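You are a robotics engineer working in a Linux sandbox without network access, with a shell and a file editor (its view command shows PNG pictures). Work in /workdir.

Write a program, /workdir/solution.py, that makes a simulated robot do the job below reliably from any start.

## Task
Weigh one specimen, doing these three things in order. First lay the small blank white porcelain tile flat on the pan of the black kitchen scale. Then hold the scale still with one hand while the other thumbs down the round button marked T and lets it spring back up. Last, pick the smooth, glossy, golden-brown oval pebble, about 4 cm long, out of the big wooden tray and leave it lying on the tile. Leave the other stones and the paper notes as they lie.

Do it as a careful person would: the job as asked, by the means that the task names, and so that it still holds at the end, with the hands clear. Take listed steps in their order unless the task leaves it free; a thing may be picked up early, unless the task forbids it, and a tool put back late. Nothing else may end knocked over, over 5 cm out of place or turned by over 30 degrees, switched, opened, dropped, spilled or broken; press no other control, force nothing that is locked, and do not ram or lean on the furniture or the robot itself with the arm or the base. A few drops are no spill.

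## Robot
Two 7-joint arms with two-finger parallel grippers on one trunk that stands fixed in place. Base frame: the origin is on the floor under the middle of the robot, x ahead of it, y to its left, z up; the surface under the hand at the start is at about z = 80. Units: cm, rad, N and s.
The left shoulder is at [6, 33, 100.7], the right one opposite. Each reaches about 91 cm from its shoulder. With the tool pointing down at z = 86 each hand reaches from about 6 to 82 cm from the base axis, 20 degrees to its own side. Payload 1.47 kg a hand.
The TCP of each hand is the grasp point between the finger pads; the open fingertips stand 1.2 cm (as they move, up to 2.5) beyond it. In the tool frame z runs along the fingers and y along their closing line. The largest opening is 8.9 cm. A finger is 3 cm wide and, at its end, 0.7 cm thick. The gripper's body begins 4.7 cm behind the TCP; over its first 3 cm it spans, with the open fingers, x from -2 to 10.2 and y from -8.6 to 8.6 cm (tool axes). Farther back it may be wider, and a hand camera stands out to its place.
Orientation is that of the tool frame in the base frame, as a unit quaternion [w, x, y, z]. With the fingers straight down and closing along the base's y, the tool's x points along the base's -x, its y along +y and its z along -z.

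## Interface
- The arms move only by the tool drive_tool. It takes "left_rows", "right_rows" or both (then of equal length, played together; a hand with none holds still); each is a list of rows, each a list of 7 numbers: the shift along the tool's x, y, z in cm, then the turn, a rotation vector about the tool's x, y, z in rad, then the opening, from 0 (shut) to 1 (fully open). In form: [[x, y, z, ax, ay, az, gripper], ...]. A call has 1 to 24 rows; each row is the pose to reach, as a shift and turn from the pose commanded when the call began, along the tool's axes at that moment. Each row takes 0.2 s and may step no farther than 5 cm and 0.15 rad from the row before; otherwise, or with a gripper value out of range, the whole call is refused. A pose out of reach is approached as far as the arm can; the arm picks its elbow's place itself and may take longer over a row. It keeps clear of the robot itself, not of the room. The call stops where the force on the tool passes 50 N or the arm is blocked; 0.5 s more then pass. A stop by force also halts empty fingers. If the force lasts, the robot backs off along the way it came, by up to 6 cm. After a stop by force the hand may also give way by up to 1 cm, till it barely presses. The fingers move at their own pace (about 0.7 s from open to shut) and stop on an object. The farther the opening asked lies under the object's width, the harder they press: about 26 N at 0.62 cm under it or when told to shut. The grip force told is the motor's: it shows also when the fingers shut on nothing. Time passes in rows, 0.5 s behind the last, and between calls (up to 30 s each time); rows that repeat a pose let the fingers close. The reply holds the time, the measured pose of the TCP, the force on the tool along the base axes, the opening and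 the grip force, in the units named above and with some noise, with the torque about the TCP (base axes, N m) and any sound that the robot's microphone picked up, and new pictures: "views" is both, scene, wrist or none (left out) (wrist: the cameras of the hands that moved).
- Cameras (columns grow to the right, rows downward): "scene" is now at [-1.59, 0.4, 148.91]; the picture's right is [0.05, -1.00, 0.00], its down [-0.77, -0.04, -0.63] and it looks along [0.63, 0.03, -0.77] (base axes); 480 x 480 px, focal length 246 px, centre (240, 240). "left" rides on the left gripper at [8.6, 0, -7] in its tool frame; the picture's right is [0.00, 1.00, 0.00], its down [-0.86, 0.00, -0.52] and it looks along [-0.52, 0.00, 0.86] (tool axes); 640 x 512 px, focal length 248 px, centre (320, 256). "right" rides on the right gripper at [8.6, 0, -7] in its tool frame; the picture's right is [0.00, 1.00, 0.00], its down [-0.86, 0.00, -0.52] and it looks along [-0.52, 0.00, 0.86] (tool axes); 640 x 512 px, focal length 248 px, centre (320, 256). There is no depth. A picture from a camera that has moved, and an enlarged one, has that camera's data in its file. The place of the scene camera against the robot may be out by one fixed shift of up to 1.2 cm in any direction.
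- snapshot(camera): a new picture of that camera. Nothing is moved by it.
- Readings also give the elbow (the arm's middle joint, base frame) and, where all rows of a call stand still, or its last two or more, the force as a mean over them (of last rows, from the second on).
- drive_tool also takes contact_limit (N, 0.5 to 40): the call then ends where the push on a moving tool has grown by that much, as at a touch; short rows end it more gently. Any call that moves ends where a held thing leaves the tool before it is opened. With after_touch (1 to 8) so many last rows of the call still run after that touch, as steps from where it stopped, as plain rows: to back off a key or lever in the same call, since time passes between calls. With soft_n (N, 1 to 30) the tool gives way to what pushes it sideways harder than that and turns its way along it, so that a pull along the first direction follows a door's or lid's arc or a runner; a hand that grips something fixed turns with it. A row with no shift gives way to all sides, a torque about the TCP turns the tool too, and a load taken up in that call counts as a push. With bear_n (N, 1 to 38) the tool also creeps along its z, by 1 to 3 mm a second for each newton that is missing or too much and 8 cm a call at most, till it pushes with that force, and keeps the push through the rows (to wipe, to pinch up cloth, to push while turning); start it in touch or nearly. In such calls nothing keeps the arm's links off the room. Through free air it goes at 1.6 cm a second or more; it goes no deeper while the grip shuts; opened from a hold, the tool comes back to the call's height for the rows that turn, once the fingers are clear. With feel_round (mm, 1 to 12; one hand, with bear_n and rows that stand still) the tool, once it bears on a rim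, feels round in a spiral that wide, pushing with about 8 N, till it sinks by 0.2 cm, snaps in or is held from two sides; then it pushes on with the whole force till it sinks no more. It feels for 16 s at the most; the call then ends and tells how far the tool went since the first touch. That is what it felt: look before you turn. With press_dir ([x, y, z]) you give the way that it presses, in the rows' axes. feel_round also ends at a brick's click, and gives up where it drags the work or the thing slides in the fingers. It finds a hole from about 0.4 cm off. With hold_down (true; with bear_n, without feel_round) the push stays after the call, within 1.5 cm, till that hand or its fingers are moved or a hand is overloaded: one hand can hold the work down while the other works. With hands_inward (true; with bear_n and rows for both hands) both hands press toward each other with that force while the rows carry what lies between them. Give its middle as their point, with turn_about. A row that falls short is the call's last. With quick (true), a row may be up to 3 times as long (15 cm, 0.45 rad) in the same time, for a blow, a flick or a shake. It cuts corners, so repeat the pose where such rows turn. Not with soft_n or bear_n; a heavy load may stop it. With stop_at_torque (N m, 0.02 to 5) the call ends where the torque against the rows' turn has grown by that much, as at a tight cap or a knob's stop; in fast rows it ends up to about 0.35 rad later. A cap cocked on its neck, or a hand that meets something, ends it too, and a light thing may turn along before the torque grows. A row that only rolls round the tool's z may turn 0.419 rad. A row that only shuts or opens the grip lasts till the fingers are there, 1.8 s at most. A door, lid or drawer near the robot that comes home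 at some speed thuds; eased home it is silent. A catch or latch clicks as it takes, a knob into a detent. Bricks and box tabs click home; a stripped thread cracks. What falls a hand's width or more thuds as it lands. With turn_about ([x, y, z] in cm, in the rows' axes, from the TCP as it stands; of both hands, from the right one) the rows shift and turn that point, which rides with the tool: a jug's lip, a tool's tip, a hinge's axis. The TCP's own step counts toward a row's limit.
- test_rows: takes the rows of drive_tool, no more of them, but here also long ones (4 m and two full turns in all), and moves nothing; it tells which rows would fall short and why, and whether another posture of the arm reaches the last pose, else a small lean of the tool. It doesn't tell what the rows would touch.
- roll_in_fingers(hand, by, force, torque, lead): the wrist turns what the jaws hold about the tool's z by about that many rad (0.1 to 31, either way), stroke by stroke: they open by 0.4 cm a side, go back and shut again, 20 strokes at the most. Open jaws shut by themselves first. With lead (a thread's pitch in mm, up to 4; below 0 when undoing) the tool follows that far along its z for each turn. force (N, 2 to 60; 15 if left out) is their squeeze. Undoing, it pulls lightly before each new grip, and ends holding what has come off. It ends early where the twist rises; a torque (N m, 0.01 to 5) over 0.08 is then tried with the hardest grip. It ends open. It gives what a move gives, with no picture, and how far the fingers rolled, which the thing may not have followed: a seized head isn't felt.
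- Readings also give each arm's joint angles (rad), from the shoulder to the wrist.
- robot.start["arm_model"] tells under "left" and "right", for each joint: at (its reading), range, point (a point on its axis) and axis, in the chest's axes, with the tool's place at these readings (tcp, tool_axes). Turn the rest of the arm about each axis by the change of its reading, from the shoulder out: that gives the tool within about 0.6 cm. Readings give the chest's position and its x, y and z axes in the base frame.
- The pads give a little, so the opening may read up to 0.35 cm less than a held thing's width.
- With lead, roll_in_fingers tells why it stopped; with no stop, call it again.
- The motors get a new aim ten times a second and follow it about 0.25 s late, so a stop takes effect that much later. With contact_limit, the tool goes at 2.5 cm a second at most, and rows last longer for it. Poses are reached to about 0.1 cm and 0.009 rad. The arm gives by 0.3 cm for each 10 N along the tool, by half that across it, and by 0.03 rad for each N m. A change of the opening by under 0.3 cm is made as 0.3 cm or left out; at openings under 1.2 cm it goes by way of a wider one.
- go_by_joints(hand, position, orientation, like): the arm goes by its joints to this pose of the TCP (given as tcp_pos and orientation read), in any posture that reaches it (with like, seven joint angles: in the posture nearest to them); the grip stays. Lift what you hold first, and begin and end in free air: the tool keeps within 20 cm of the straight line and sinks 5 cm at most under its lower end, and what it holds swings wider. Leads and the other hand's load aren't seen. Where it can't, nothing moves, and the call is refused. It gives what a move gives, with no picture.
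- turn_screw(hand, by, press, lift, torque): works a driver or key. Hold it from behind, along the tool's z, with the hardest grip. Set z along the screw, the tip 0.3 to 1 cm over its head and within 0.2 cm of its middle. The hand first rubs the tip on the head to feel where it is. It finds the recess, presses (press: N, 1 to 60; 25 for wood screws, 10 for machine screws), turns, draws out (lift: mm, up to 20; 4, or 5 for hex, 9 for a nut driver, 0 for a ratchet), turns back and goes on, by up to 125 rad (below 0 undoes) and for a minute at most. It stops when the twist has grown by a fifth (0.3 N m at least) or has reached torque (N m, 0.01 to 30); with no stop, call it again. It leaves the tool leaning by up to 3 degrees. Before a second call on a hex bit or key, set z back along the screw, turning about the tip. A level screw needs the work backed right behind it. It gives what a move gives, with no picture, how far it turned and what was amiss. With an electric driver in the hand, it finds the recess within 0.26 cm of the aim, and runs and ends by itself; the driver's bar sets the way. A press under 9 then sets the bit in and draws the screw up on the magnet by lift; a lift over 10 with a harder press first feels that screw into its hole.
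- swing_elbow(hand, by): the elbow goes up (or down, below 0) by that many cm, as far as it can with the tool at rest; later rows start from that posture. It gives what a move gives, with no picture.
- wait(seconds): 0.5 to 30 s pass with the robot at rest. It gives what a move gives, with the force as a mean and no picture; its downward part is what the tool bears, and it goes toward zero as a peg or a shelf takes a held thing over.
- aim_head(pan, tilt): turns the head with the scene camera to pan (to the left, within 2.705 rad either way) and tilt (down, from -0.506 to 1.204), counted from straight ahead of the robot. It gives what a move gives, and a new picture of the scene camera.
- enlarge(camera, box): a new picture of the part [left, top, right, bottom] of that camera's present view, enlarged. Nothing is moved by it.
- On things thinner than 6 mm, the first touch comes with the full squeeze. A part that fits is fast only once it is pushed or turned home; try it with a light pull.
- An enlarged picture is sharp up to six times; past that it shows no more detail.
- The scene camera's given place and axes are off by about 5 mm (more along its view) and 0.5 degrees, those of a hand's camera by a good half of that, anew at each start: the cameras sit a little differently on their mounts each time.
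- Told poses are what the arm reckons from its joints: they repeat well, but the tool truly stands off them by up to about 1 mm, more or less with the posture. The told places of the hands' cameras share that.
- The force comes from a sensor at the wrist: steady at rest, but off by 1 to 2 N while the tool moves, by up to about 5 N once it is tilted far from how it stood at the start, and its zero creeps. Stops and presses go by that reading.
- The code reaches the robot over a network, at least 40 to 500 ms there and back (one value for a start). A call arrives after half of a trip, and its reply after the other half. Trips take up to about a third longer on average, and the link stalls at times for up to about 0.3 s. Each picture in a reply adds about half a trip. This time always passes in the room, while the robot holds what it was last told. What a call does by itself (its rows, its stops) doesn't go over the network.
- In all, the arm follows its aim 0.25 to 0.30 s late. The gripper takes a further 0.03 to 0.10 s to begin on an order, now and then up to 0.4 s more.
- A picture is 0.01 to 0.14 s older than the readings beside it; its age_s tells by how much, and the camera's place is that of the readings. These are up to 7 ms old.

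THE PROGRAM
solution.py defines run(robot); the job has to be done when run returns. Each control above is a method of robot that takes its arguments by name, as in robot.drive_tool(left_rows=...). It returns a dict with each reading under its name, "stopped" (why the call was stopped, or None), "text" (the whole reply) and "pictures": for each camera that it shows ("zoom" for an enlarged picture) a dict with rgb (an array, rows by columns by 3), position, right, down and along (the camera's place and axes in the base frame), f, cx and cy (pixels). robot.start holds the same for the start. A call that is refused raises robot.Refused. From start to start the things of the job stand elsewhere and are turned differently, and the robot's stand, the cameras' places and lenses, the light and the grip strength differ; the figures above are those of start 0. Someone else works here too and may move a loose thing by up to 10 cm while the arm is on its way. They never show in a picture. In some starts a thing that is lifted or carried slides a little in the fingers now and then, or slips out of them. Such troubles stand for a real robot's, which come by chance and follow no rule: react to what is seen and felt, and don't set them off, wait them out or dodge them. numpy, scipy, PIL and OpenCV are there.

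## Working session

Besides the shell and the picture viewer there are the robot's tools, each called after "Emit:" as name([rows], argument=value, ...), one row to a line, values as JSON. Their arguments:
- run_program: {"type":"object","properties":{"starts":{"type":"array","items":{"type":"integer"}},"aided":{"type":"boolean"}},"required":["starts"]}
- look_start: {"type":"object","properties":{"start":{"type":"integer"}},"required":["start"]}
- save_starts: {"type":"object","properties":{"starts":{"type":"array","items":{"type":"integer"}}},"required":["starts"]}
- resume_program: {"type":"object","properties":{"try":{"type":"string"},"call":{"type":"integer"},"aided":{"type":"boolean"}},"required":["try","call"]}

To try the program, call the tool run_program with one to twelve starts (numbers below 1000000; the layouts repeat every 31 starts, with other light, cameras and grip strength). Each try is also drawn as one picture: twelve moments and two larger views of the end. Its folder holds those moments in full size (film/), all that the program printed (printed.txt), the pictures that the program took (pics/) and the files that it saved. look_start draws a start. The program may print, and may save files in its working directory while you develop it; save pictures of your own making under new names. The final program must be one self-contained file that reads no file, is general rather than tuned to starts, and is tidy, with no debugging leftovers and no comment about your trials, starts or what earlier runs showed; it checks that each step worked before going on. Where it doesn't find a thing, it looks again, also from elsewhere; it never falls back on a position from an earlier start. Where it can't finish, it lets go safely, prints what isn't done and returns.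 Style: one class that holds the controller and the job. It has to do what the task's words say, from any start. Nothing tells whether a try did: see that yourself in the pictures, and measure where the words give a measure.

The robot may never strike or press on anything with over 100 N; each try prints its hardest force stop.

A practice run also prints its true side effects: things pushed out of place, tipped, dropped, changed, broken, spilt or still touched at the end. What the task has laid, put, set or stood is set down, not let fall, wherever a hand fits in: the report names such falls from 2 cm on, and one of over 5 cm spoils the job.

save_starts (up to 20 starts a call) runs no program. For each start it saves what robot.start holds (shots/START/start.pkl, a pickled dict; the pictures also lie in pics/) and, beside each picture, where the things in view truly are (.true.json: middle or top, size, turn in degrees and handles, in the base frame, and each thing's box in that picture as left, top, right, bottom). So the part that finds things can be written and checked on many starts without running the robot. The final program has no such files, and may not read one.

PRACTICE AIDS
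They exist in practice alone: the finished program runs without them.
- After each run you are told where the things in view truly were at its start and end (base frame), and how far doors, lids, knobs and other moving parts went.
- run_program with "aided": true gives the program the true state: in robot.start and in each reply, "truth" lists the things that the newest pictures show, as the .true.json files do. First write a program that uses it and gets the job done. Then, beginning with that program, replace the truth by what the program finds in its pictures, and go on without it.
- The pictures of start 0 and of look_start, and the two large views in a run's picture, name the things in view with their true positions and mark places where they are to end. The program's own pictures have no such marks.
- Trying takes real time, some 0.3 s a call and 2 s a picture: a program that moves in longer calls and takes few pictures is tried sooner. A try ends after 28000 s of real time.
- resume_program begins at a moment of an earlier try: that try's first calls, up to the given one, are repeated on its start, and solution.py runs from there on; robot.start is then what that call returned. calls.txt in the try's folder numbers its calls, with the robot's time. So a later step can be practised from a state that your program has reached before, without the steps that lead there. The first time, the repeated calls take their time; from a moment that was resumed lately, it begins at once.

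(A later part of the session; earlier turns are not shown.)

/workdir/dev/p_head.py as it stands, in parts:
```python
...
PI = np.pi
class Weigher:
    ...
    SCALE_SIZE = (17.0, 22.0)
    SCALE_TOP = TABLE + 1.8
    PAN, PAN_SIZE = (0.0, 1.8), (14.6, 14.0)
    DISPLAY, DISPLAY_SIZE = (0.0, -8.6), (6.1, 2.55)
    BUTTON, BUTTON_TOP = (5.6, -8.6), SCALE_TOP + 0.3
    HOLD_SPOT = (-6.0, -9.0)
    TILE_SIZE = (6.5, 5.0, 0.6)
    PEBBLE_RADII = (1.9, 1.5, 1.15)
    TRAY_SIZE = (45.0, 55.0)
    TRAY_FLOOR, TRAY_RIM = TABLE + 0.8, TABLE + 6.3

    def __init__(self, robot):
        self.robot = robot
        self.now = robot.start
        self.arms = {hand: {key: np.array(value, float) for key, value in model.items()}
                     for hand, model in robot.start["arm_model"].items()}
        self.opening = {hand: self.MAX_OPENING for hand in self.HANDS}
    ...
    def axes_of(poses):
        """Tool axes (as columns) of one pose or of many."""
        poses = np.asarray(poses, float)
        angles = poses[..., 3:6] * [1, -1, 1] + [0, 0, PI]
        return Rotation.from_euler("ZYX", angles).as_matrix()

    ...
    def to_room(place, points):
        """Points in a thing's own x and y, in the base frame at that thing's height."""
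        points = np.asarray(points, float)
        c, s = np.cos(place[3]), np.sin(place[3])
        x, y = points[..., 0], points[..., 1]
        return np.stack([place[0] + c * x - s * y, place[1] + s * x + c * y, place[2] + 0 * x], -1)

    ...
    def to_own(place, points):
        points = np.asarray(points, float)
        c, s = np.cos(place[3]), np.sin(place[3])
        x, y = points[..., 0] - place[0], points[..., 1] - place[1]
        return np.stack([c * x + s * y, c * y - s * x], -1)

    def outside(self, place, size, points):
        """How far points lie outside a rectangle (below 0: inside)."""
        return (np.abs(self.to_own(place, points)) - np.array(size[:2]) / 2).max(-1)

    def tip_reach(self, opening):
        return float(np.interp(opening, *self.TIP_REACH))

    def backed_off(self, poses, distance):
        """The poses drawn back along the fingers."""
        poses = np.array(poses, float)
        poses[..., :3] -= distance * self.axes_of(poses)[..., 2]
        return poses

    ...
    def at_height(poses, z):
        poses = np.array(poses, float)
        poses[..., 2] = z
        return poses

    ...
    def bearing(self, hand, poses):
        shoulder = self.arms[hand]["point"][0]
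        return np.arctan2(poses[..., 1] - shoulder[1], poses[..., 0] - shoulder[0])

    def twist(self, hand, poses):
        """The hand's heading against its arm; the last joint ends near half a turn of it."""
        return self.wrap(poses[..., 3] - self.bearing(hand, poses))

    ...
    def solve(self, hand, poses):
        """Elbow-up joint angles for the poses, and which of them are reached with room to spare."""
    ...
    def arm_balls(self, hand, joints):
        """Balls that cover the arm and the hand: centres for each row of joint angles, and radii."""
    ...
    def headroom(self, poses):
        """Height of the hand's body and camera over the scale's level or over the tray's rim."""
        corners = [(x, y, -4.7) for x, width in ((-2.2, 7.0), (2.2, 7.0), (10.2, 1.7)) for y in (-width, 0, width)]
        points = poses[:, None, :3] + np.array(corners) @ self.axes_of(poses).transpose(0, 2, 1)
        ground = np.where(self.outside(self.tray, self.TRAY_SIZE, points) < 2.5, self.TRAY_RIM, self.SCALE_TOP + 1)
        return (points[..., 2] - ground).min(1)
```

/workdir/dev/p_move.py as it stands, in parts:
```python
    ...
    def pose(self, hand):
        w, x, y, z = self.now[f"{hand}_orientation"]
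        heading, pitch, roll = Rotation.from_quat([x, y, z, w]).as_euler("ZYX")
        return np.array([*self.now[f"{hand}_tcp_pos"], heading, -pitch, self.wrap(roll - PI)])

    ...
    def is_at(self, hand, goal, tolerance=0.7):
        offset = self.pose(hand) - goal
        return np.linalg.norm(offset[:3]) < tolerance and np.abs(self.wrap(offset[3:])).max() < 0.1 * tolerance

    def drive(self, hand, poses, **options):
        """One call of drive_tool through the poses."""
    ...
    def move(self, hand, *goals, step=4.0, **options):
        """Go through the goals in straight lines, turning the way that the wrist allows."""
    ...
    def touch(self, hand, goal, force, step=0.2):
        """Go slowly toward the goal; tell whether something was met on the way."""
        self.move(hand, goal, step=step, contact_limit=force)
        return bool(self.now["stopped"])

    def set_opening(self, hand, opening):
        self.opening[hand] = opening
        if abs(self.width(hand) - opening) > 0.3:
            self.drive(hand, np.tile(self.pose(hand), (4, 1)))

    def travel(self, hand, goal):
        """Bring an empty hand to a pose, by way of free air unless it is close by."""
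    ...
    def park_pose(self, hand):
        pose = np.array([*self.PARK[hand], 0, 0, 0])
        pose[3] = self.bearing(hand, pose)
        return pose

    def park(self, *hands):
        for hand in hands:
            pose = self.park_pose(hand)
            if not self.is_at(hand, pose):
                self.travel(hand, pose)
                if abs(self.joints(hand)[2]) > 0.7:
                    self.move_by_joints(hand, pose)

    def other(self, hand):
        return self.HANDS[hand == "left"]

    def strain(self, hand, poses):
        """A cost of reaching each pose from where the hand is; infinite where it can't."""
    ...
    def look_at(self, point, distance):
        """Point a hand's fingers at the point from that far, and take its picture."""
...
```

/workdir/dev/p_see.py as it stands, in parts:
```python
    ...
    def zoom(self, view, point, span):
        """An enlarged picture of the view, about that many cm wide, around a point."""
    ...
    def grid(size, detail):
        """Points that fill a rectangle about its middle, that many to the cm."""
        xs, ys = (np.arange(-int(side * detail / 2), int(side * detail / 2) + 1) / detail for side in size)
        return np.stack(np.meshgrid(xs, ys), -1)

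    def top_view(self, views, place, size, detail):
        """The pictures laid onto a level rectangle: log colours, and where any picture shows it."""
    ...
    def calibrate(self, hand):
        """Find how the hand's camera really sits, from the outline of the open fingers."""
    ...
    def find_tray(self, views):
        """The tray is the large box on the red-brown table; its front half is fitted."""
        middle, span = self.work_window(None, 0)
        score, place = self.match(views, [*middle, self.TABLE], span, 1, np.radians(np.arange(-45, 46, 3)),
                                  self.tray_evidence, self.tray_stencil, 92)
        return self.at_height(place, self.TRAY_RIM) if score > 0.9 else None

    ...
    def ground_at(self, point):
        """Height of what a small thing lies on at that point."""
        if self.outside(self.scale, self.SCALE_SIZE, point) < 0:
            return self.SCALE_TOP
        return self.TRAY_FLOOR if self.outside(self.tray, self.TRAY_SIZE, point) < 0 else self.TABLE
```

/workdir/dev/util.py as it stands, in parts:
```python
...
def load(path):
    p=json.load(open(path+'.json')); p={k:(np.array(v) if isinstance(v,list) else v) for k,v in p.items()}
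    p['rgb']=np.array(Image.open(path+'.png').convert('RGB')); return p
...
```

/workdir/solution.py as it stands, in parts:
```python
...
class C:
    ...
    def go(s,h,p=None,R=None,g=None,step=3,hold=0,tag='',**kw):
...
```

```bash
cd /workdir; sed -i 's/TRAY_SIZE = (45.0, 55.0)/TRAY_SIZE = (55.0, 55.0)/' dev/p_head.py; sed -i 's/self.tray_stencil, 92)/self.tray_stencil, 98)/' dev/p_see.py
cat > dev/p_peb.py <<'E'

    # ------------------------------------------------------------------ the pebble

    def pebble_shape(self, view, place):
        """The pebble's outline on the level of its middle, as the matrix that maps a unit circle to it."""
        long, short, high = self.PEBBLE_RADII
        ray = place[:3] - view["position"]
        c, s = np.cos(place[3]), np.sin(place[3])
        spokes = np.array([[long * c, long * s], [-short * s, short * c], high * ray[:2] / ray[2]])
        return np.linalg.cholesky(spokes.T @ spokes)

    def find_pebble(self, views, near=None, span=24):
        return None

    def crowding(self, views, closings):
        """For each direction of the closing line, how much stands where the fingers have to go."""
        window, size, detail = np.array([*self.pebble[:2], self.pebble[2] - self.PEBBLE_RADII[2], 0]), (12, 12), 8
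        points = self.to_room(window, self.grid(size, detail))
        if self.ground_at(self.pebble) == self.TRAY_FLOOR:
            colours, shown = self.top_view(views, window, size, detail)
            red, green, blue = np.moveaxis(colours, -1, 0)
            note = (green - blue > 0.9) & (green > red - 0.1) | (red - green > 0.45) & (blue > green + 0.1)
            wood = (np.abs(red - green - 0.22) < 0.14) & (np.abs(green - blue - 0.42) < 0.27)
            grain = cv2.blur(np.abs(green - cv2.GaussianBlur(green, (0, 0), 1.5)), (5, 5))
            blocked = cv2.morphologyEx((~(note | wood & (grain < 0.05)) & shown).astype(np.uint8), cv2.MORPH_OPEN, np.ones((4, 4)))
            ray = self.pebble[:3] - views[0]["position"]
            seen_at = self.pebble[:2] - ray[:2] / ray[2] * self.PEBBLE_RADII[2]
            own = (points[..., :2] - seen_at) @ np.linalg.inv(self.pebble_shape(views[0], self.pebble)).T
            blocked = blocked * (np.linalg.norm(own, axis=-1) > 1.3)
        else:
            blocked = np.zeros(points.shape[:2])
        blocked = np.maximum(blocked, np.abs(self.outside(self.tray, self.TRAY_SIZE, points) + 0.4) < 0.9)
        if self.ground_at(self.pebble) == self.TABLE:
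            blocked = np.maximum(blocked, self.outside(self.scale, self.SCALE_SIZE, points) < 0.2)
        if self.tile is not None:
            blocked = np.maximum(blocked, 0.2 * (self.outside(self.tile, self.TILE_SIZE, points) < 0.2))
        shares = []
        for closing in closings:
            along, across = np.abs(np.moveaxis(self.to_own([*self.pebble[:3], closing], points), -1, 0))
            half = self.pebble_width(closing) / 2
            shares.append(blocked[(along > half) & (along < half + 1.8) & (across < self.FINGER_HALF_WIDTH + 0.3)].mean())
        return np.array(shares)

    def pebble_width(self, closing):
        long, short, _ = self.PEBBLE_RADII
        return 2 * np.hypot(long * np.cos(closing - self.pebble[3]), short * np.sin(closing - self.pebble[3]))
E
cat > dev/p_job.py <<'E'

    # ------------------------------------------------------------------ searching

    def survey(self):
        """Sharp pictures of the table from the head, with both arms out of the way."""
        self.park(*self.HANDS)
        view = self.picture("scene")
        return [view] + [self.zoom(view, np.array([45, y, self.TABLE]), 65) for y in (25, -25)]

    def search(self, name, find):
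        """Look for a thing from the head, then with the hands from several places."""
        place = find(self.survey())
        for x, y in ((42, 0), (42, 28), (42, -28), (66, 12), (62, -25), (62, 42)):
            if place is not None:
                break
            views = self.look_at(np.array([x, y, self.TABLE]), 24)
            place = find(views) if views else None
        if place is None:
            raise RuntimeError(f"the {name} can't be found")
        return place

    def inspect(self):
        """Look down on the scale; bring its place up to date and return the pictures."""
        for _ in range(5):
            if self.scale is None:
                self.scale = self.search("scale", self.find_scale)
            expected = self.scale
            views = self.look_at(expected, 19)
            self.scale = self.find_scale(views, expected) if views else None
            if self.scale is not None and np.linalg.norm((self.scale - expected)[:2]) < 4:
                return views
        raise RuntimeError("the scale can't be seen from close by")

    # ------------------------------------------------------------------ picking and placing

    def plan_transfer(self, thing, ground, gap, closings, widths, costs, goal):
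        """Choose a hand, its grip on the thing and the pose that sets the thing's foot on the goal.

        The fingers close along one of the given directions, their tips a gap above the ground.
        For a far reach the hand pitches about its closing line, by the same angle at both ends,
        so that the thing stays level.
        """
        pitches = np.array([-0.3, -0.15, 0, 0.15, 0.3, 0.45, 0.6, 0.75])
        headings = np.arange(24) * PI / 12

        def poses_at(point, heading, pitch, width):
            poses = np.zeros((len(heading), 6))
            poses[:, 3], poses[:, 4] = heading, pitch
            side = np.sign(pitch)
            corner = np.stack([-side * self.FINGER_HALF_WIDTH, 0 * side, np.interp(width, *self.TIP_REACH)], 1)
            ahead = side * np.clip(self.FINGER_HALF_WIDTH - 3 * np.abs(pitch), 0.55, None)
            lowest = np.stack([point[0] - ahead * np.cos(heading), point[1] - ahead * np.sin(heading), point[2] + gap + 0 * side], 1)
            poses[:, :3] = lowest - (self.axes_of(poses) @ corner[..., None])[..., 0]
            return poses

        which, flip, pitch = (a.ravel() for a in np.meshgrid(np.arange(len(closings)), (-1, 1), pitches))
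        grips = poses_at([*thing[:2], ground], closings[which] + flip * PI / 2, pitch, widths[which])
        end_heading, end_pitch = (a.ravel() for a in np.meshgrid(headings, pitches))
        ends = poses_at(goal, end_heading, end_pitch, np.full(len(end_pitch), widths.mean()))
        best = np.inf, None
        for hand in self.HANDS:
            grip_cost = (self.strain(hand, grips) + costs[which] + 2.5 * np.abs(pitch) + (pitch < 0) * 0.2
                         + np.where(self.solve(hand, grips + [0, 0, 8, 0, 0, 0])[1] & (self.headroom(grips) > 0), 0, np.inf))
            end_cost = self.strain(hand, ends) + np.where(self.headroom(ends) > 0.5, 0, np.inf)
            swing = np.abs(self.twist(hand, grips)[:, None] - self.twist(hand, ends))
            total = np.where(pitch[:, None] == end_pitch, grip_cost[:, None] + end_cost + 0.2 * swing, np.inf)
            i, j = np.unravel_index(np.argmin(total), total.shape)
            if total[i, j] < best[0]:
                best = total[i, j], (hand, grips[i], widths[which[i]], ends[j])
        if best[1] is None:
            raise RuntimeError("neither hand reaches both the thing and its place")
        return best[1]

    def holds(self, hand):
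        return self.width(hand) > 1.8 and self.now[f"{hand}_gripper_force"] > 8

    def close_on(self, hand, grip, leeway):
        """Go down around the thing and shut the fingers; tell whether they hold it."""
        self.touch(hand, grip, 3, step=0.35)
        if self.pose(hand)[2] > grip[2] + leeway:
            return False
        if self.now["stopped"]:
            self.move(hand, self.pose(hand) + [0, 0, 0.4, 0, 0, 0])
        self.set_opening(hand, 0)
        return self.holds(hand)

    def let_go(self, hand):
        """Open a little and draw the fingers back."""
        if self.opening[hand] == 0:
            self.set_opening(hand, max(self.width(hand) + 1.5, 4.0))
        self.move(hand, self.pose(hand) + [0, 0, 6, 0, 0, 0], step=2.0)

    def carry(self, hand, goal, foot):
        """Carry what the hand holds to a pose, low but over the scale and the tray's rim.

        foot is how far the thing's underside lies below the TCP.
        """
        start = self.pose(hand)
        shares = np.linspace(0, 1, 12)[:, None]
        path = start + shares * (goal - start)
        twists = self.twist(hand, np.array([start, goal]))
        path[:, 3] = self.bearing(hand, path) + twists[0] + shares[:, 0] * (twists[1] - twists[0])
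        by_tray = self.outside(self.tray, self.TRAY_SIZE, path) < 6
        by_tray[1:] |= by_tray[:-1].copy()
        by_tray[:-1] |= by_tray[1:].copy()
        path[:, 2] = foot + np.where(by_tray, self.TRAY_RIM + 1.2, self.SCALE_TOP + 1.8)
        path[-1, 2] = max(path[-1, 2], goal[2])
        return self.move(hand, *path, goal, step=3.0) and self.holds(hand)

    def set_down(self, hand, end, foot, target):
        """Carry the thing to its place and lower it till it rests; target() tells where that is now."""
        for _ in range(4):
            if not self.carry(hand, self.backed_off(end, self.HOVER), foot):
                return False
            shift = target(hand)
            if shift is None:
                return False
            end = end + [*shift, 0, 0, 0, 0]
            if np.linalg.norm(shift) < 2:
                break
        if not (self.move(hand, end + [0, 0, 1.2, 0, 0, 0], step=1.5) and self.holds(hand)):
            return False
        return self.touch(hand, end - [0, 0, 0.8, 0, 0, 0], 2.5, step=0.15) and self.holds(hand)

    def put_down_anywhere(self, hand):
        """Lower whatever the hand still holds onto what lies under it, and let go."""
        if self.opening[hand] == 0 and self.holds(hand):
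            self.touch(hand, self.at_height(self.pose(hand), self.TABLE + 1.5), 2.5, step=0.3)
        self.let_go(hand)

    # ------------------------------------------------------------------ step 1: the tile

    HOVER = 3.0

    def pan(self):
        return self.to_room(self.scale, self.PAN)

    def tile_is_on_pan(self):
        if self.tile is None or self.tile[2] < self.SCALE_TOP:
            return False
        corners = self.to_room(self.tile, np.array([(1, 1), (1, -1), (-1, 1), (-1, -1)]) * self.TILE_SIZE[:2] / 2)
        return self.outside([*self.pan(), self.scale[3]], self.PAN_SIZE, corners).max() < -0.3

    def pan_shift(self, hand):
        """Look for the scale again, and tell how far its pan has moved."""
        before = self.pan()
        scene = self.zoom(self.picture("scene"), before, 50)
        scale = self.find_scale([self.picture(hand), scene], self.scale, least=1.2)
        if scale is None:
            return None
        self.scale = scale
        return (self.pan() - before)[:2]

    def lay_tile(self):
        if self.tile is None:
            self.tile = self.search("tile", self.find_tile)
        length, width, thickness = self.TILE_SIZE
        for distance in (11, 4.5, 4.5, 4.5, 4.5):
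            expected = self.tile
            hand, grip, span, end = self.plan_transfer(
                expected, expected[2] - thickness / 2, 0.1, expected[3] + np.array([PI / 2, 0]),
                np.array([width, length]), np.array([0, 0.8]), self.pan())
            hover = self.backed_off(grip, distance)
            self.park(self.other(hand))
            self.opening[hand] = min(span + 2.0, self.MAX_OPENING)
            if distance < 5 and self.is_at(hand, hover, 0.5):
                break
            self.travel(hand, hover)
            self.tile = self.find_tile([self.picture(hand)], expected)
            if self.tile is None:
                return
        else:
            return
        self.tile = None
        if self.close_on(hand, grip, 0.6) and self.set_down(hand, end, grip[2] - expected[2] + thickness / 2, self.pan_shift):
            self.let_go(hand)
        else:
            self.put_down_anywhere(hand)

    # ------------------------------------------------------------------ step 2: the tare

    def poke_poses(self, point, angles):
        """Poses that put the lowest edge of the shut fingers on the point."""
        poses = np.hstack([np.zeros((len(angles), 3)), angles])
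        axes = self.axes_of(poses)
        sides = -np.sign(np.round(axes[:, 2, :2], 1))
        tips = np.hstack([sides * [self.FINGER_HALF_WIDTH, self.FINGER_THICKNESS], np.full((len(poses), 1), self.tip_reach(0))])
        poses[:, :3] = point - (axes @ tips[..., None])[..., 0]
        return poses

    def tare_points(self):
        """Where to hold and where to press. The hold is beside the display, where it isn't weighed."""
        return self.to_room(self.scale, self.HOLD_SPOT), self.at_height(self.to_room(self.scale, self.BUTTON), self.BUTTON_TOP)

    def plan_tare(self):
        """Choose which hand holds and which presses, and their angles, with room between the arms."""
        leans = [(0, 0)] + [lean for a in (0.25, 0.5) for lean in ((a, 0), (0, a), (0, -a))] + [(-0.25, 0), (0.7, 0)]
        angles = np.array([(self.scale[3] + turn, *lean) for turn in np.arange(16) * PI / 8 for lean in leans])
        best = np.inf, None
        for holder in self.HANDS:
            options = []
            for hand, point, weight in zip((holder, self.other(holder)), self.tare_points(), (1, 2)):
                poses = self.poke_poses(point, angles)
                cost = (self.strain(hand, poses) + weight * np.abs(poses[:, 4:]).sum(1)
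                        + np.where(self.solve(hand, self.backed_off(poses, 5))[1] & (self.headroom(poses) > 1), 0, np.inf))
                usable = np.flatnonzero(np.isfinite(cost))
                if len(usable):
                    options.append((angles[usable], cost[usable], *self.arm_balls(hand, self.solve(hand, poses[usable])[0])))
            if len(options) < 2:
                continue
            (hold_angles, hold_costs, hold_balls, radii), (press_angles, press_costs, press_balls, _) = options
            for hold, hold_cost, balls in zip(hold_angles, hold_costs, hold_balls):
                room = (np.linalg.norm(press_balls[:, :, None] - balls, axis=-1) - radii[:, None] - radii).min((1, 2))
                total = hold_cost + press_costs + 0.6 * np.clip(5.5 - room, 0, None) + np.where(room > 1, 0, np.inf)
                if total.min() < best[0]:
                    best = total.min(), (holder, hold, press_angles[np.argmin(total)])
        if best[1] is None:
            raise RuntimeError("the two hands don't both reach the scale")
        return best[1]

    def hover_over_scale(self, hand, angles, which):
        """Bring the shut fingers over one of the tare points; None if the scale is no longer there."""
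        self.opening[hand] = 0
        expected = self.tare_points()[which]
        if not self.travel(hand, self.backed_off(self.poke_poses(expected, angles[None])[0], 6)):
            return None
        self.set_opening(hand, 0)
        scale = self.find_scale([self.picture(hand)], self.scale, least=1.2)
        if scale is None:
            return None
        self.scale = scale
        point = self.tare_points()[which]
        return self.poke_poses(point, angles[None])[0] if np.linalg.norm(point - expected) < 2 else None

    def hold_scale(self, hand, pose):
        """Press the scale onto the table, and keep the push."""
        lift = np.array([0, 0, 1.0, 0, 0, 0])
        self.move(hand, pose + lift, step=2.0)
        if not self.touch(hand, pose - 0.7 * lift, 3) or abs(self.pose(hand)[2] - pose[2]) > 0.5:
            return False
        here = self.pose(hand)
        self.drive(hand, np.tile(here, (4, 1)), bear_n=10, hold_down=True,
                   press_dir=(self.axes_of(here).T @ [0, 0, -1]).tolist())
        return self.now[f"{hand}_force"][2] > 5

    def press_button(self, hand, pose, force):
        """Push the button down and let it come up again; tell whether it gave way."""
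        lift = np.array([0, 0, 1.0, 0, 0, 0])
        self.move(hand, pose + lift, step=2.0)
        met = self.touch(hand, pose - lift * (0.6 + 0.05 * force), force, step=0.15)
        pressed = "click" in self.now["text"] or met and self.pose(hand)[2] < pose[2] - 0.1
        self.move(hand, pose + 2 * lift, step=0.7)
        return pressed

    def tare(self, force):
        """Hold the scale with one hand and press its button with the other."""
        holder, hold_angles, press_angles = self.plan_tare()
        presser = self.other(holder)
        self.park(presser)
        pressed = False
        hold = self.hover_over_scale(holder, hold_angles, 0)
        if hold is not None and self.hold_scale(holder, hold):
            press = self.hover_over_scale(presser, press_angles, 1)
            if press is not None and self.now[f"{holder}_force"][2] > 5:
                pressed = self.press_button(presser, press, force)
        for hand in (presser, holder):
            if self.pose(hand)[2] < self.TRAY_RIM + 4:
                self.move(hand, self.backed_off(self.pose(hand), 4), step=1.5)
        return pressed

    # ------------------------------------------------------------------ step 3: the pebble

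    def pebble_is_on_tile(self):
        return self.pebble is not None and self.outside(self.tile, self.TILE_SIZE, self.pebble) < -1.0

    def tile_shift(self, hand):
        """Look for the tile again, and tell how far it has moved."""
        before, view = self.tile, self.picture(hand)
        scene = self.zoom(self.picture("scene"), before, 50)
        scale = self.find_scale([view, scene], self.scale, least=1.2)
        if scale is not None:
            self.scale = scale
        tile = self.find_tile([view, scene], before, least=1.0)
        if tile is None:
            return None
        self.tile = tile
        return (tile - before)[:2]

    def lay_pebble(self):
        if self.pebble is None:
            self.pebble = self.search("pebble", self.find_pebble)
        views = self.look_at(self.pebble, 13)
        self.pebble = self.find_pebble(views, self.pebble) if views else None
        for _ in range(4):
            if self.pebble is None:
                return
            expected = self.pebble
            ground = expected[2] - self.PEBBLE_RADII[2]
            turns = np.arange(12) * PI / 12
            closings = expected[3] + turns
            costs = 12 * self.crowding(views, closings) + 0.6 * np.abs(np.sin(2 * turns)) + 0.3 * np.cos(turns) ** 2
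            hand, grip, span, end = self.plan_transfer(
                expected, ground, 0.25, closings, self.pebble_width(closings), costs,
                self.at_height(self.tile[:3], self.SCALE_TOP + self.TILE_SIZE[2]))
            self.park(self.other(hand))
            self.opening[hand] = span + 1.6
            self.travel(hand, self.backed_off(grip, 5.5))
            views = [self.picture(hand)]
            self.pebble = self.find_pebble(views, expected)
            if self.pebble is not None and np.linalg.norm((self.pebble - expected)[:3]) < 0.8:
                grip[:2] += (self.pebble - expected)[:2]
                break
        else:
            return
        self.pebble = None
        self.move(hand, grip + [0, 0, 3.5, 0, 0, 0], step=2.0)
        if self.close_on(hand, grip, 0.6) and self.set_down(hand, end, grip[2] - ground, self.tile_shift):
            self.let_go(hand)
        else:
            self.put_down_anywhere(hand)

    # ------------------------------------------------------------------ the job

    def get_ready(self):
        for hand in self.HANDS:
            self.calibrate(hand)
        self.park(*self.HANDS)
        self.now = self.robot.aim_head(pan=0.0, tilt=0.9)
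        views = self.survey()
        self.tray = self.find_tray(views)
        if self.tray is None:
            raise RuntimeError("the tray can't be found")
        self.scale = self.find_scale(views)

    def work(self):
        """Do the next step that isn't done yet, looking at the scale after each one."""
        self.get_ready()
        pressed = tared = False
        force = 7.0
        for _ in range(16):
            views = self.inspect()
            self.tile = self.find_tile(views, self.scale, least=1.15)
            if not self.tile_is_on_pan():
                self.done, pressed, tared = 0, False, False
                self.lay_tile()
                continue
            tared = tared or pressed and self.reads_zero(views) is not False
            if not tared:
                self.done = 1
                pressed = self.tare(force)
                force = min(force + 7, 35)
                continue
            self.done = 2
            self.pebble = self.find_pebble(views, self.scale)
            if self.pebble_is_on_tile():
                self.done = 3
                return
            self.lay_pebble()
        raise RuntimeError("too many tries")

    def run(self):
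        self.done = 0
        try:
            self.work()
        except (RuntimeError, self.robot.Refused) as trouble:
            steps = ("lay the tile on the pan", "tare the scale", "lay the pebble on the tile")
            print(f"Stopped: {trouble}. Not done: {'; '.join(steps[self.done:])}.")
            for hand in self.HANDS:
                if not self.is_at(hand, self.park_pose(hand)):
                    self.put_down_anywhere(hand)
        else:
            print("Done: the pebble lies on the tile, on the tared scale.")
        self.park(*self.HANDS)
E
cat > dev/p_run.py <<'E'


def run(robot):
    Weigher(robot).run()
E
cat > dev/p_aid.py <<'E'


import pickle, io, time
from PIL import Image
np.set_printoptions(precision=2, suppress=True, linewidth=200)
LOG = []
def log(*a): LOG.append(' '.join(str(x) for x in a))
class Spy:
    def __init__(s, robot):
        s.r = robot; s.start = robot.start; s.Refused = robot.Refused; s.T = {}; s.note(robot.start)
    def note(s, o):
        for t in o.get('truth', []) or []: s.T[t['name']] = t
    def __getattr__(s, name):
        def call(**kw):
            o = getattr(s.r, name)(**kw); s.note(o)
            if name not in ('snapshot', 'enlarge'):
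                h = 'left' if 'left_rows' in kw or kw.get('hand') == 'left' else 'right'
                extra = [l[:150] for l in o['text'].split('\n') if not l.startswith(('left_', 'right_', 'chest', 'head', 'time', 'left joints', 'right joints'))]
                log('   .', name[:5], h[0], o['time'], o[h+'_tcp_pos'], 'F', o[h+'_force'], 'w', o[h+'_gripper_width'], 'q', o[h+'_joint angles'], extra or '')
            return o
        return call
class Dev(Weigher):
    NAMES = dict(scale='kitchen scale', tile='porcelain streak plate', pebble='tumbled carnelian')
    count = 0
    def true(s, what):
        t = s.robot.T.get(s.NAMES[what])
        if t is None: return None
        return np.array([*t['centre'][:2], t['centre'][2] + (0.9 if what == 'scale' else 0), np.radians(t['yaw'])])
    def picture(s, camera, box=None):
        v = super().picture(camera, box); s.count += 1; v['n'] = s.count; return v
    def keep(s, what, views, near, got):
        vs = []
        for v in views:
            b = io.BytesIO(); Image.fromarray(np.dstack([v['rgb'], v['clear']*255]).astype(np.uint8)).save(b, 'PNG', compress_level=1)
            vs.append({**{k: x for k, x in v.items() if k not in ('rgb', 'clear')}, 'png': b.getvalue()})
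        s.data.append(dict(what=what, views=vs, near=near, got=got, T=dict(s.robot.T), scale=s.scale, tray=s.tray, tile=s.tile, pebble=s.pebble, time=s.now['time'], mount=s.mount_error))
    def match(s, *a):
        r = super().match(*a); s.scores.append(round(float(r[0]), 2)); return r
    def compare(s, what, views, near, got, period):
        t = s.true(what); s.keep(what, views, near, got)
        err = None if t is None or got is None else np.r_[got[:3]-t[:3], (np.degrees(got[3]-t[3])+period/2) % period-period/2]
        log('SEE', what, [(v['camera'], v['n']) for v in views], 'got', got, 'err', err, 'scores', s.scores, 'tilt', s.robot.T.get(s.NAMES[what], {}).get('tilt')); s.scores = []
        return got
    def find_scale(s, views, near=None, **k): s.scores = []; return s.compare('scale', views, near, super().find_scale(views, near, **k), 360)
    def find_tile(s, views, near=None, **k): s.scores = []; return s.compare('tile', views, near, super().find_tile(views, near, **k), 180)
    def find_pebble(s, views, near=None, **k):
        s.scores = []
        got = s.compare('pebble', views, near, super().find_pebble(views, near, **k), 180)
        t = s.true('pebble')
        if CHEAT and t is not None:
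            return t if near is None or np.linalg.norm(t[:2]-near[:2]) < 14 else None
        return got
    def reads_zero(s, views):
        r = super().reads_zero(views); s.keep('zero', views, None, r); log('SEE zero', r); return r
    def crowding(s, views, closings):
        r = super().crowding(views, closings); s.keep('crowd', views, None, r); log('crowding', r); return r
    def run(s):
        s.data = []; s.scores = []
        try: super().run()
        finally:
            pickle.dump(s.data, open('data.pkl', 'wb')); open('log.txt', 'w').write('\n'.join(LOG) + '\n')
def traced(name):
    def f(s, *a, **k):
        log('>>', name, s.now['time']); r = getattr(Weigher, name)(s, *a, **k)
        if name != 'inspect' and r is not None: log('<<', name, r)
        return r
    setattr(Dev, name, f)
for n in ('lay_tile', 'tare', 'lay_pebble', 'inspect', 'plan_transfer', 'plan_tare', 'close_on', 'set_down', 'put_down_anywhere', 'hold_scale', 'press_button', 'move_by_joints'): traced(n)
def run(robot):
    Dev(Spy(robot)).run()
E
cat > dev/build.sh <<'E'
#!/bin/bash
# usage: build.sh final | dev | cheat
cd /workdir/dev
cat p_head.py p_move.py p_see.py p_peb.py p_job.py > core.py
case $1 in
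 final) cat core.py p_run.py > ../solution.py;;
 dev) (cat core.py; echo "CHEAT=False"; cat p_aid.py) > ../solution.py;;
 cheat) (cat core.py; echo "CHEAT=True"; cat p_aid.py) > ../solution.py;;
esac
python3 -m py_compile ../solution.py && echo built $1
E
chmod +x dev/build.sh; dev/build.sh cheat
```

```text
built cheat
```

Emit:
run_program(starts=[0], aided=true)

```text
start 0: the program ran to its end; ended at 412 s after 201 calls; force stops 0; side effects: none; picture: runs/006_start0/film.png
truly, at the start (base frame, cm): porcelain streak plate middle [53.1, 35.4, 80.3], turned -149.0 degrees; kitchen scale pan top [42.8, -13.6, 81.8], turned 52.0 degrees; kitchen scale middle [44.2, -14.7, 80.9], turned 52.0 degrees; kitchen scale tare button middle [54.4, -15.6, 81.9], slid to -0.0 (shut 0.0, open 0.2); tumbled carnelian middle [77.3, 8.1, 82.0], turned -90.0 degrees; dark blue dyed geode half middle [66.1, 24.9, 81.7], turned -90.0 degrees; red agate geode middle [66.5, 15.5, 81.9], turned -90.0 degrees; narrow geode half middle [67.6, 18.2, 81.7], turned -90.0 degrees; round desert rose middle [65.5, 36.0, 82.7], turned -90.0 degrees; pink geodes note middle [67.5, 25.3, 80.8], its own corners [[64.6, 27.6, 80.8], [65.4, 22.7, 80.8], [69.7, 22.7, 80.8], [70.5, 27.6, 80.8]], 100% lying open; teal dyed geode half middle [68.7, 27.2, 81.7], turned -90.0 degrees; peach stilbite on basalt middle [66.8, 8.2, 82.0], turned -90.0 degrees; small grey geode half middle [70.4, 21.9, 81.6], turned -90.0 degrees; gypsum fan middle [68.3, 34.5, 82.3], turned -90.0 degrees; small gypsum fan middle [69.2, 31.5, 82.0], turned -90.0 degrees; wide pink geode half middle [72.2, 18.1, 82.2], turned -90.0 degrees
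truly, at the end (base frame, cm): porcelain streak plate middle [42.8, -13.5, 82.1], turned 165.0 degrees; kitchen scale pan top [42.8, -13.6, 81.8], turned 53.0 degrees; kitchen scale middle [44.2, -14.7, 80.9], turned 53.0 degrees; kitchen scale tare button middle [54.4, -15.6, 81.9], slid to -0.0 (shut 0.0, open 0.2); tumbled carnelian middle [77.3, 8.1, 82.0], turned -90.0 degrees; round desert rose middle [65.5, 36.0, 82.7], turned -90.0 degrees; gypsum fan middle [68.3, 34.5, 82.3], turned -90.0 degrees; nail brush middle [66.0, -61.0, 81.7], turned -80.0 degrees; steel pin magnet middle [69.0, -39.0, 81.3], turned -90.0 degrees; microfibre cloth middle [48.1, -75.1, 80.3], its own corners [[31.5, -58.1, 80.3], [31.3, -90.5, 80.4], [63.6, -91.3, 80.3], [63.8, -59.0, 80.5]], 100% lying open; magnifying glass middle [68.0, 60.0, 80.9], turned -82.0 degrees; small gypsum fan middle [69.2, 31.5, 82.0], turned -90.0 degrees; teal dyed geode half middle [68.7, 27.2, 81.7], turned -90.0 degrees; big desert rose middle [72.9, 36.5, 83.4], turned -90.0 degrees; brown chalcedony nodule middle [72.8, 29.3, 82.2], turned -90.0 degrees; small grey geode half middle [70.4, 21.9, 81.6], turned -90.0 degrees
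truly, parts that move: kitchen scale tare button slides from 0 (shut) to 2 (open) mm: -0 at the start, -0 to -0 on the way, -0 at the end
Stopped: too many tries. Not done: tare the scale; lay the pebble on the tile.
```

```bash
cd /workdir; ls runs/006_start0; head -75 runs/006_start0/log.txt | sed -e 's/; the commanded pose.*//' | cut -c1-230
```

```text
calls.txt
data.pkl
film
film.png
log.txt
pics
printed.txt
solution.py
   . drive l 4.4 [39.28, 33.99, 105.52] F [-0.1, -0.5, 0.2] w 8.88 q [0.185, -0.508, -0.168, 2.257, -0.082, 1.388, -1.278] 
   . drive l 8.2 [38.0, 45.01, 103.01] F [0.0, 0.1, 0.0] w 8.88 q [-0.244, -0.466, -0.094, 2.3, -0.042, 1.309, 0.04] 
   . drive r 12.1 [36.98, -30.72, 108.38] F [0.0, -0.2, 0.1] w 8.88 q [0.56, -0.611, -0.346, 2.215, -0.19, 1.513, -1.045] 
   . drive r 15.9 [38.14, -45.09, 103.06] F [-0.1, -0.3, 0.2] w 8.88 q [0.042, -0.496, -0.323, 2.299, -0.162, 1.314, 0.15] 
   . aim_h r 17.1 [38.13, -45.08, 103.07] F [0.3, -0.1, 0.2] w 8.88 q [0.042, -0.496, -0.323, 2.3, -0.162, 1.316, 0.15] 
SEE scale [('scene', 3), ('scene', 4), ('scene', 5)] got [ 43.75 -14.    81.8    0.92] err [-0.45  0.7  -0.    0.69] scores [2.7, 2.89] tilt 0
>> inspect 17.1
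   . drive r 21.9 [40.5, -15.89, 100.49] F [-0.1, -0.3, -0.3] w 8.88 q [0.48, -0.463, -0.023, 2.429, 0.003, 0.976, -0.063] 
SEE scale [('right', 6)] got [ 44.5  -14.75  81.8    0.92] err [ 0.3  -0.05 -0.    0.69] scores [2.49, 2.67] tilt 0
SEE tile [('right', 6)] got None err None scores [1.05, 1.0, 1.0, 0.97] tilt 0
>> lay_tile 21.9
   . drive r 25.8 [38.07, -44.99, 102.9] F [-0.2, 0.0, 0.3] w 8.88 q [0.045, -0.497, -0.33, 2.304, -0.159, 1.314, 0.155] 
SEE tile [('scene', 7), ('scene', 8), ('scene', 9)] got [53.   36.33 80.3   0.56] err [-0.1   0.93  0.    1.  ] scores [1.73, 1.8, 1.8, 1.83] tilt 0
>> plan_transfer 25.8
<< plan_transfer ('left', array([53.  , 36.33, 82.38,  0.56,  0.  ,  0.  ]), np.float64(5.0), array([ 43.07, -13.66,  84.05,   5.76,   0.  ,   0.  ]))
   . drive l 29.2 [53.06, 36.33, 93.34] F [-0.1, 0.2, 0.5] w 7.0 q [-0.152, 0.044, 0.082, 2.089, -0.009, 1.011, 0.492] 
SEE tile [('left', 10)] got [53.25 35.58 80.3   0.56] err [0.15 0.18 0.   1.  ] scores [1.76, 1.88, 1.54, 1.55] tilt 0
>> plan_transfer 29.2
<< plan_transfer ('left', array([53.25, 35.58, 82.38,  0.56,  0.  ,  0.  ]), np.float64(5.0), array([ 43.07, -13.66,  84.05,   5.76,   0.  ,   0.  ]))
   . drive l 31.4 [53.23, 35.5, 86.91] F [0.1, 0.0, 0.3] w 7.0 q [-0.138, 0.134, 0.087, 2.18, -0.019, 0.824, 0.52] 
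SEE tile [('left', 11)] got None err None scores [1.22, 1.3, 1.11, 1.15] tilt 0
>> inspect 31.4
   . drive l 34.3 [37.96, 45.14, 102.96] F [0.3, -0.1, -0.1] w 7.0 q [-0.243, -0.468, -0.099, 2.304, -0.045, 1.306, 0.042] 
   . drive r 37.0 [41.21, -16.64, 100.49] F [0.0, -0.3, 0.1] w 8.88 q [0.483, -0.45, -0.052, 2.421, -0.002, 0.974, -0.087] 
SEE scale [('right', 12)] got [ 44.5  -14.75  81.8    0.92] err [ 0.3  -0.05 -0.    0.69] scores [2.56, 2.67] tilt 0
SEE tile [('right', 12)] got None err None scores [1.04, 1.05, 1.05, 1.03] tilt 0
>> lay_tile 37.0
   . drive r 40.5 [38.02, -45.08, 102.99] F [0.5, -0.3, 0.3] w 8.88 q [0.056, -0.499, -0.335, 2.302, -0.166, 1.318, 0.161] 
SEE tile [('scene', 13), ('scene', 14), ('scene', 15)] got [46.25 31.67 80.3   0.49] err [-0.25  0.77  0.    0.  ] scores [1.76, 1.83, 1.74, 1.86] tilt 0
>> plan_transfer 40.5
<< plan_transfer ('left', array([46.25, 31.67, 82.38,  0.49,  0.  ,  0.  ]), np.float64(5.0), array([ 43.07, -13.66,  84.05,   5.76,   0.  ,   0.  ]))
   . drive l 43.7 [46.23, 31.55, 93.44] F [0.0, 0.2, 0.2] w 7.0 q [-0.124, -0.187, 0.154, 2.337, 0.031, 0.99, 0.492] 
SEE tile [('left', 16)] got [46.67 31.   80.3   0.49] err [0.17 0.1  0.   0.  ] scores [1.77, 1.88, 1.52, 1.55] tilt 0
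>> plan_transfer 43.7
<< plan_transfer ('left', array([46.67, 31.  , 82.38,  0.49,  0.  ,  0.  ]), np.float64(5.0), array([ 43.07, -13.66,  84.05,   6.02,   0.  ,   0.  ]))
   . drive l 45.8 [46.63, 31.06, 86.88] F [0.2, -0.2, 0.3] w 7.0 q [-0.119, -0.065, 0.162, 2.421, 0.026, 0.785, 0.517] 
SEE tile [('left', 17)] got [46.58 31.   80.3   0.47] err [ 0.08  0.1   0.   -1.  ] scores [1.49, 1.59, 1.21, 1.22] tilt 0
>> plan_transfer 45.8
<< plan_transfer ('left', array([46.58, 31.  , 82.38,  0.47,  0.  ,  0.  ]), np.float64(5.0), array([ 43.07, -13.66,  84.05,   6.02,   0.  ,   0.  ]))
>> close_on 45.8
   . drive l 50.0 [46.64, 31.01, 82.37] F [0.4, -0.2, 0.1] w 7.0 q [-0.115, 0.037, 0.164, 2.461, -0.01, 0.644, 0.532] 
   . drive l 51.9 [46.63, 31.01, 82.38] F [0.3, -0.1, 0.0] w 5.0 q [-0.115, 0.037, 0.164, 2.461, -0.012, 0.644, 0.532] 
<< close_on True
>> set_down 51.9
   . drive l 56.4 [42.94, -13.68, 86.96] F [0.2, 0.2, -0.6] w 5.0 q [0.494, 0.569, 0.506, 1.621, -0.312, 1.031, 0.836] 
SEE scale [('left', 20), ('scene', 19)] got [ 44.38 -14.62  81.8    0.92] err [ 0.17  0.07 -0.    0.69] scores [1.94, 2.07] tilt 0
   . drive l 59.2 [42.98, -13.52, 85.24] F [0.1, 0.3, -0.2] w 5.0 q [0.496, 0.588, 0.497, 1.644, -0.325, 0.993, 0.834] 
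   . drive l 62.0 [43.0, -13.53, 84.2] F [0.7, -0.4, 0.5] w 5.0 q [0.499, 0.604, 0.49, 1.651, -0.332, 0.97, 0.84] ["stopped in row 11 (left hand): the force on the tool changed by as much as was asked
<< set_down True
   . drive l 63.7 [43.0, -13.54, 84.2] F [0.7, -0.3, 0.3] w 6.52 q [0.499, 0.604, 0.49, 1.651, -0.332, 0.97, 0.84] 
   . drive l 65.5 [42.95, -13.5, 90.25] F [0.1, -0.1, -0.1] w 6.52 q [0.489, 0.525, 0.515, 1.588, -0.283, 1.101, 0.806] 
>> inspect 65.5
   . drive l 67.4 [40.83, -13.63, 100.38] F [0.2, 0.0, 0.1] w 8.88 q [0.508, 0.274, 0.532, 1.672, -0.3, 1.1, 0.874] 
SEE scale [('left', 21)] got [ 44.5  -14.62  81.8    0.92] err [ 0.3   0.07 -0.    0.69] scores [2.38, 2.49] tilt 0
SEE tile [('left', 21)] got [ 43.08 -13.46  82.1    2.88] err [0.28 0.04 0.   0.  ] scores [1.72, 1.71, 1.8, 1.95] tilt 0
>> tare 67.4
>> plan_tare 67.4
<< plan_tare ('right', array([6.02, 0.  , 0.5 ]), array([0.92, 0.  , 0.  ]))
   . drive l 73.1 [37.89, 44.98, 103.16] F [0.1, -0.2, 0.2] w 8.88 q [-0.061, -0.49, -0.241, 2.304, -0.119, 1.314, 0.113] 
   . drive r 75.6 [47.08, -28.14, 89.52] F [0.2, -0.4, 0.4] w 0.0 q [0.365, -0.138, -0.445, 2.466, 0.62, 0.808, -0.26] 
SEE scale [('right', 22)] got [ 44.5  -14.88  81.8    0.91] err [ 0.3  -0.18 -0.    0.02] scores [1.84, 2.1] tilt 0
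>> hold_scale 75.6
   . drive r 78.2 [47.77, -25.76, 85.28] F [-0.1, -0.4, 0.4] w 0.0 q [0.412, -0.01, -0.414, 2.473, 0.789, 0.707, -0.367] 
   . drive r 80.6 [47.8, -25.66, 84.19] F [0.1, -0.2, 0.3] w 0.0 q [0.412, 0.021, -0.408, 2.475, 0.834, 0.689, -0.408] ["stopped in row 9 (right hand): the force on the tool changed by as much as was asked
   . drive r 82.0 [47.81, -25.66, 84.17] F [-3.9, -0.6, 9.8] w 0.0 q [0.41, 0.024, -0.408, 2.473, 0.84, 0.693, -0.415] 
<< hold_scale True
   . drive l 86.6 [54.61, -15.74, 90.49] F [0.1, 0.4, 0.3] w 0.0 q [0.642, 0.922, 0.309, 0.874, -0.248, 1.381, 1.799] 
SEE scale [('left', 23)] got None err None scores [1.04, 1.04] tilt 0
   . drive r 89.2 [47.25, -27.53, 87.24] F [0.2, -0.2, 0.3] w 0.0 q [0.374, -0.079, -0.431, 2.478, 0.698, 0.757, -0.325] 
<< tare False
>> inspect 89.2
   . drive l 93.7 [37.78, 44.99, 102.86] F [0.0, 0.3, 0.1] w 0.0 q [-0.068, -0.494, -0.241, 2.314, -0.11, 1.306, 0.106] 
   . drive r 96.1 [40.85, -14.83, 100.5] F [0.1, -0.5, 0.7] w 8.84 q [0.37, -0.419, 0.143, 2.386, -0.044, 0.998, 0.532] 
SEE scale [('right', 24)] got [ 44.5  -14.75  81.8    0.91] err [ 0.3  -0.05 -0.   -0.98] scores [2.5, 2.59] tilt 0
SEE tile [('right', 24)] got [ 43.08 -13.67  82.1    2.88] err [ 0.28 -0.17  0.    0.  ] scores [1.65, 1.67, 1.81, 1.94] tilt 0
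```

```bash
cd /workdir; cat > dev/dat.py <<'E'
import pickle, io, numpy as np, sys, glob
from PIL import Image
def unpack(v):
    a=np.array(Image.open(io.BytesIO(v['png']))); v=dict(v); v['rgb']=np.ascontiguousarray(a[...,:3]); v['clear']=(a[...,3]>0).astype(np.uint8); return v
def records(run):
    try: return pickle.load(open(run+'/data.pkl','rb'))
    except Exception: return []
def shade(v):
    im=v['rgb'].copy(); m=v['clear']==0; im[m]=(im[m]*0.6+np.array([0,60,0])).astype(np.uint8); return im
if __name__=='__main__':
    run=glob.glob('runs/%s*'%sys.argv[1])[0]; want=[int(x) for x in sys.argv[2:]]; got={}
    for r in records(run):
        for v in r['views']:
            if v['n'] in want: got[v['n']]=Image.fromarray(shade(unpack(v)))
    ims=[got[n] for n in want if n in got]; cols=min(3,len(ims)); w=500 if len(ims)>2 else 640
    ims=[i.resize((w,int(i.height*w/i.width)),Image.LANCZOS) for i in ims]; h=max(i.height for i in ims)
    M=Image.new('RGB',(w*cols,h*((len(ims)+cols-1)//cols)))
    for k,i in enumerate(ims): M.paste(i,((k%cols)*w,(k//cols)*h))
    M.save('dev/m.png')
E
python3 dev/dat.py 006 3 11 17 20 19 23
```

```text
(no output)
```

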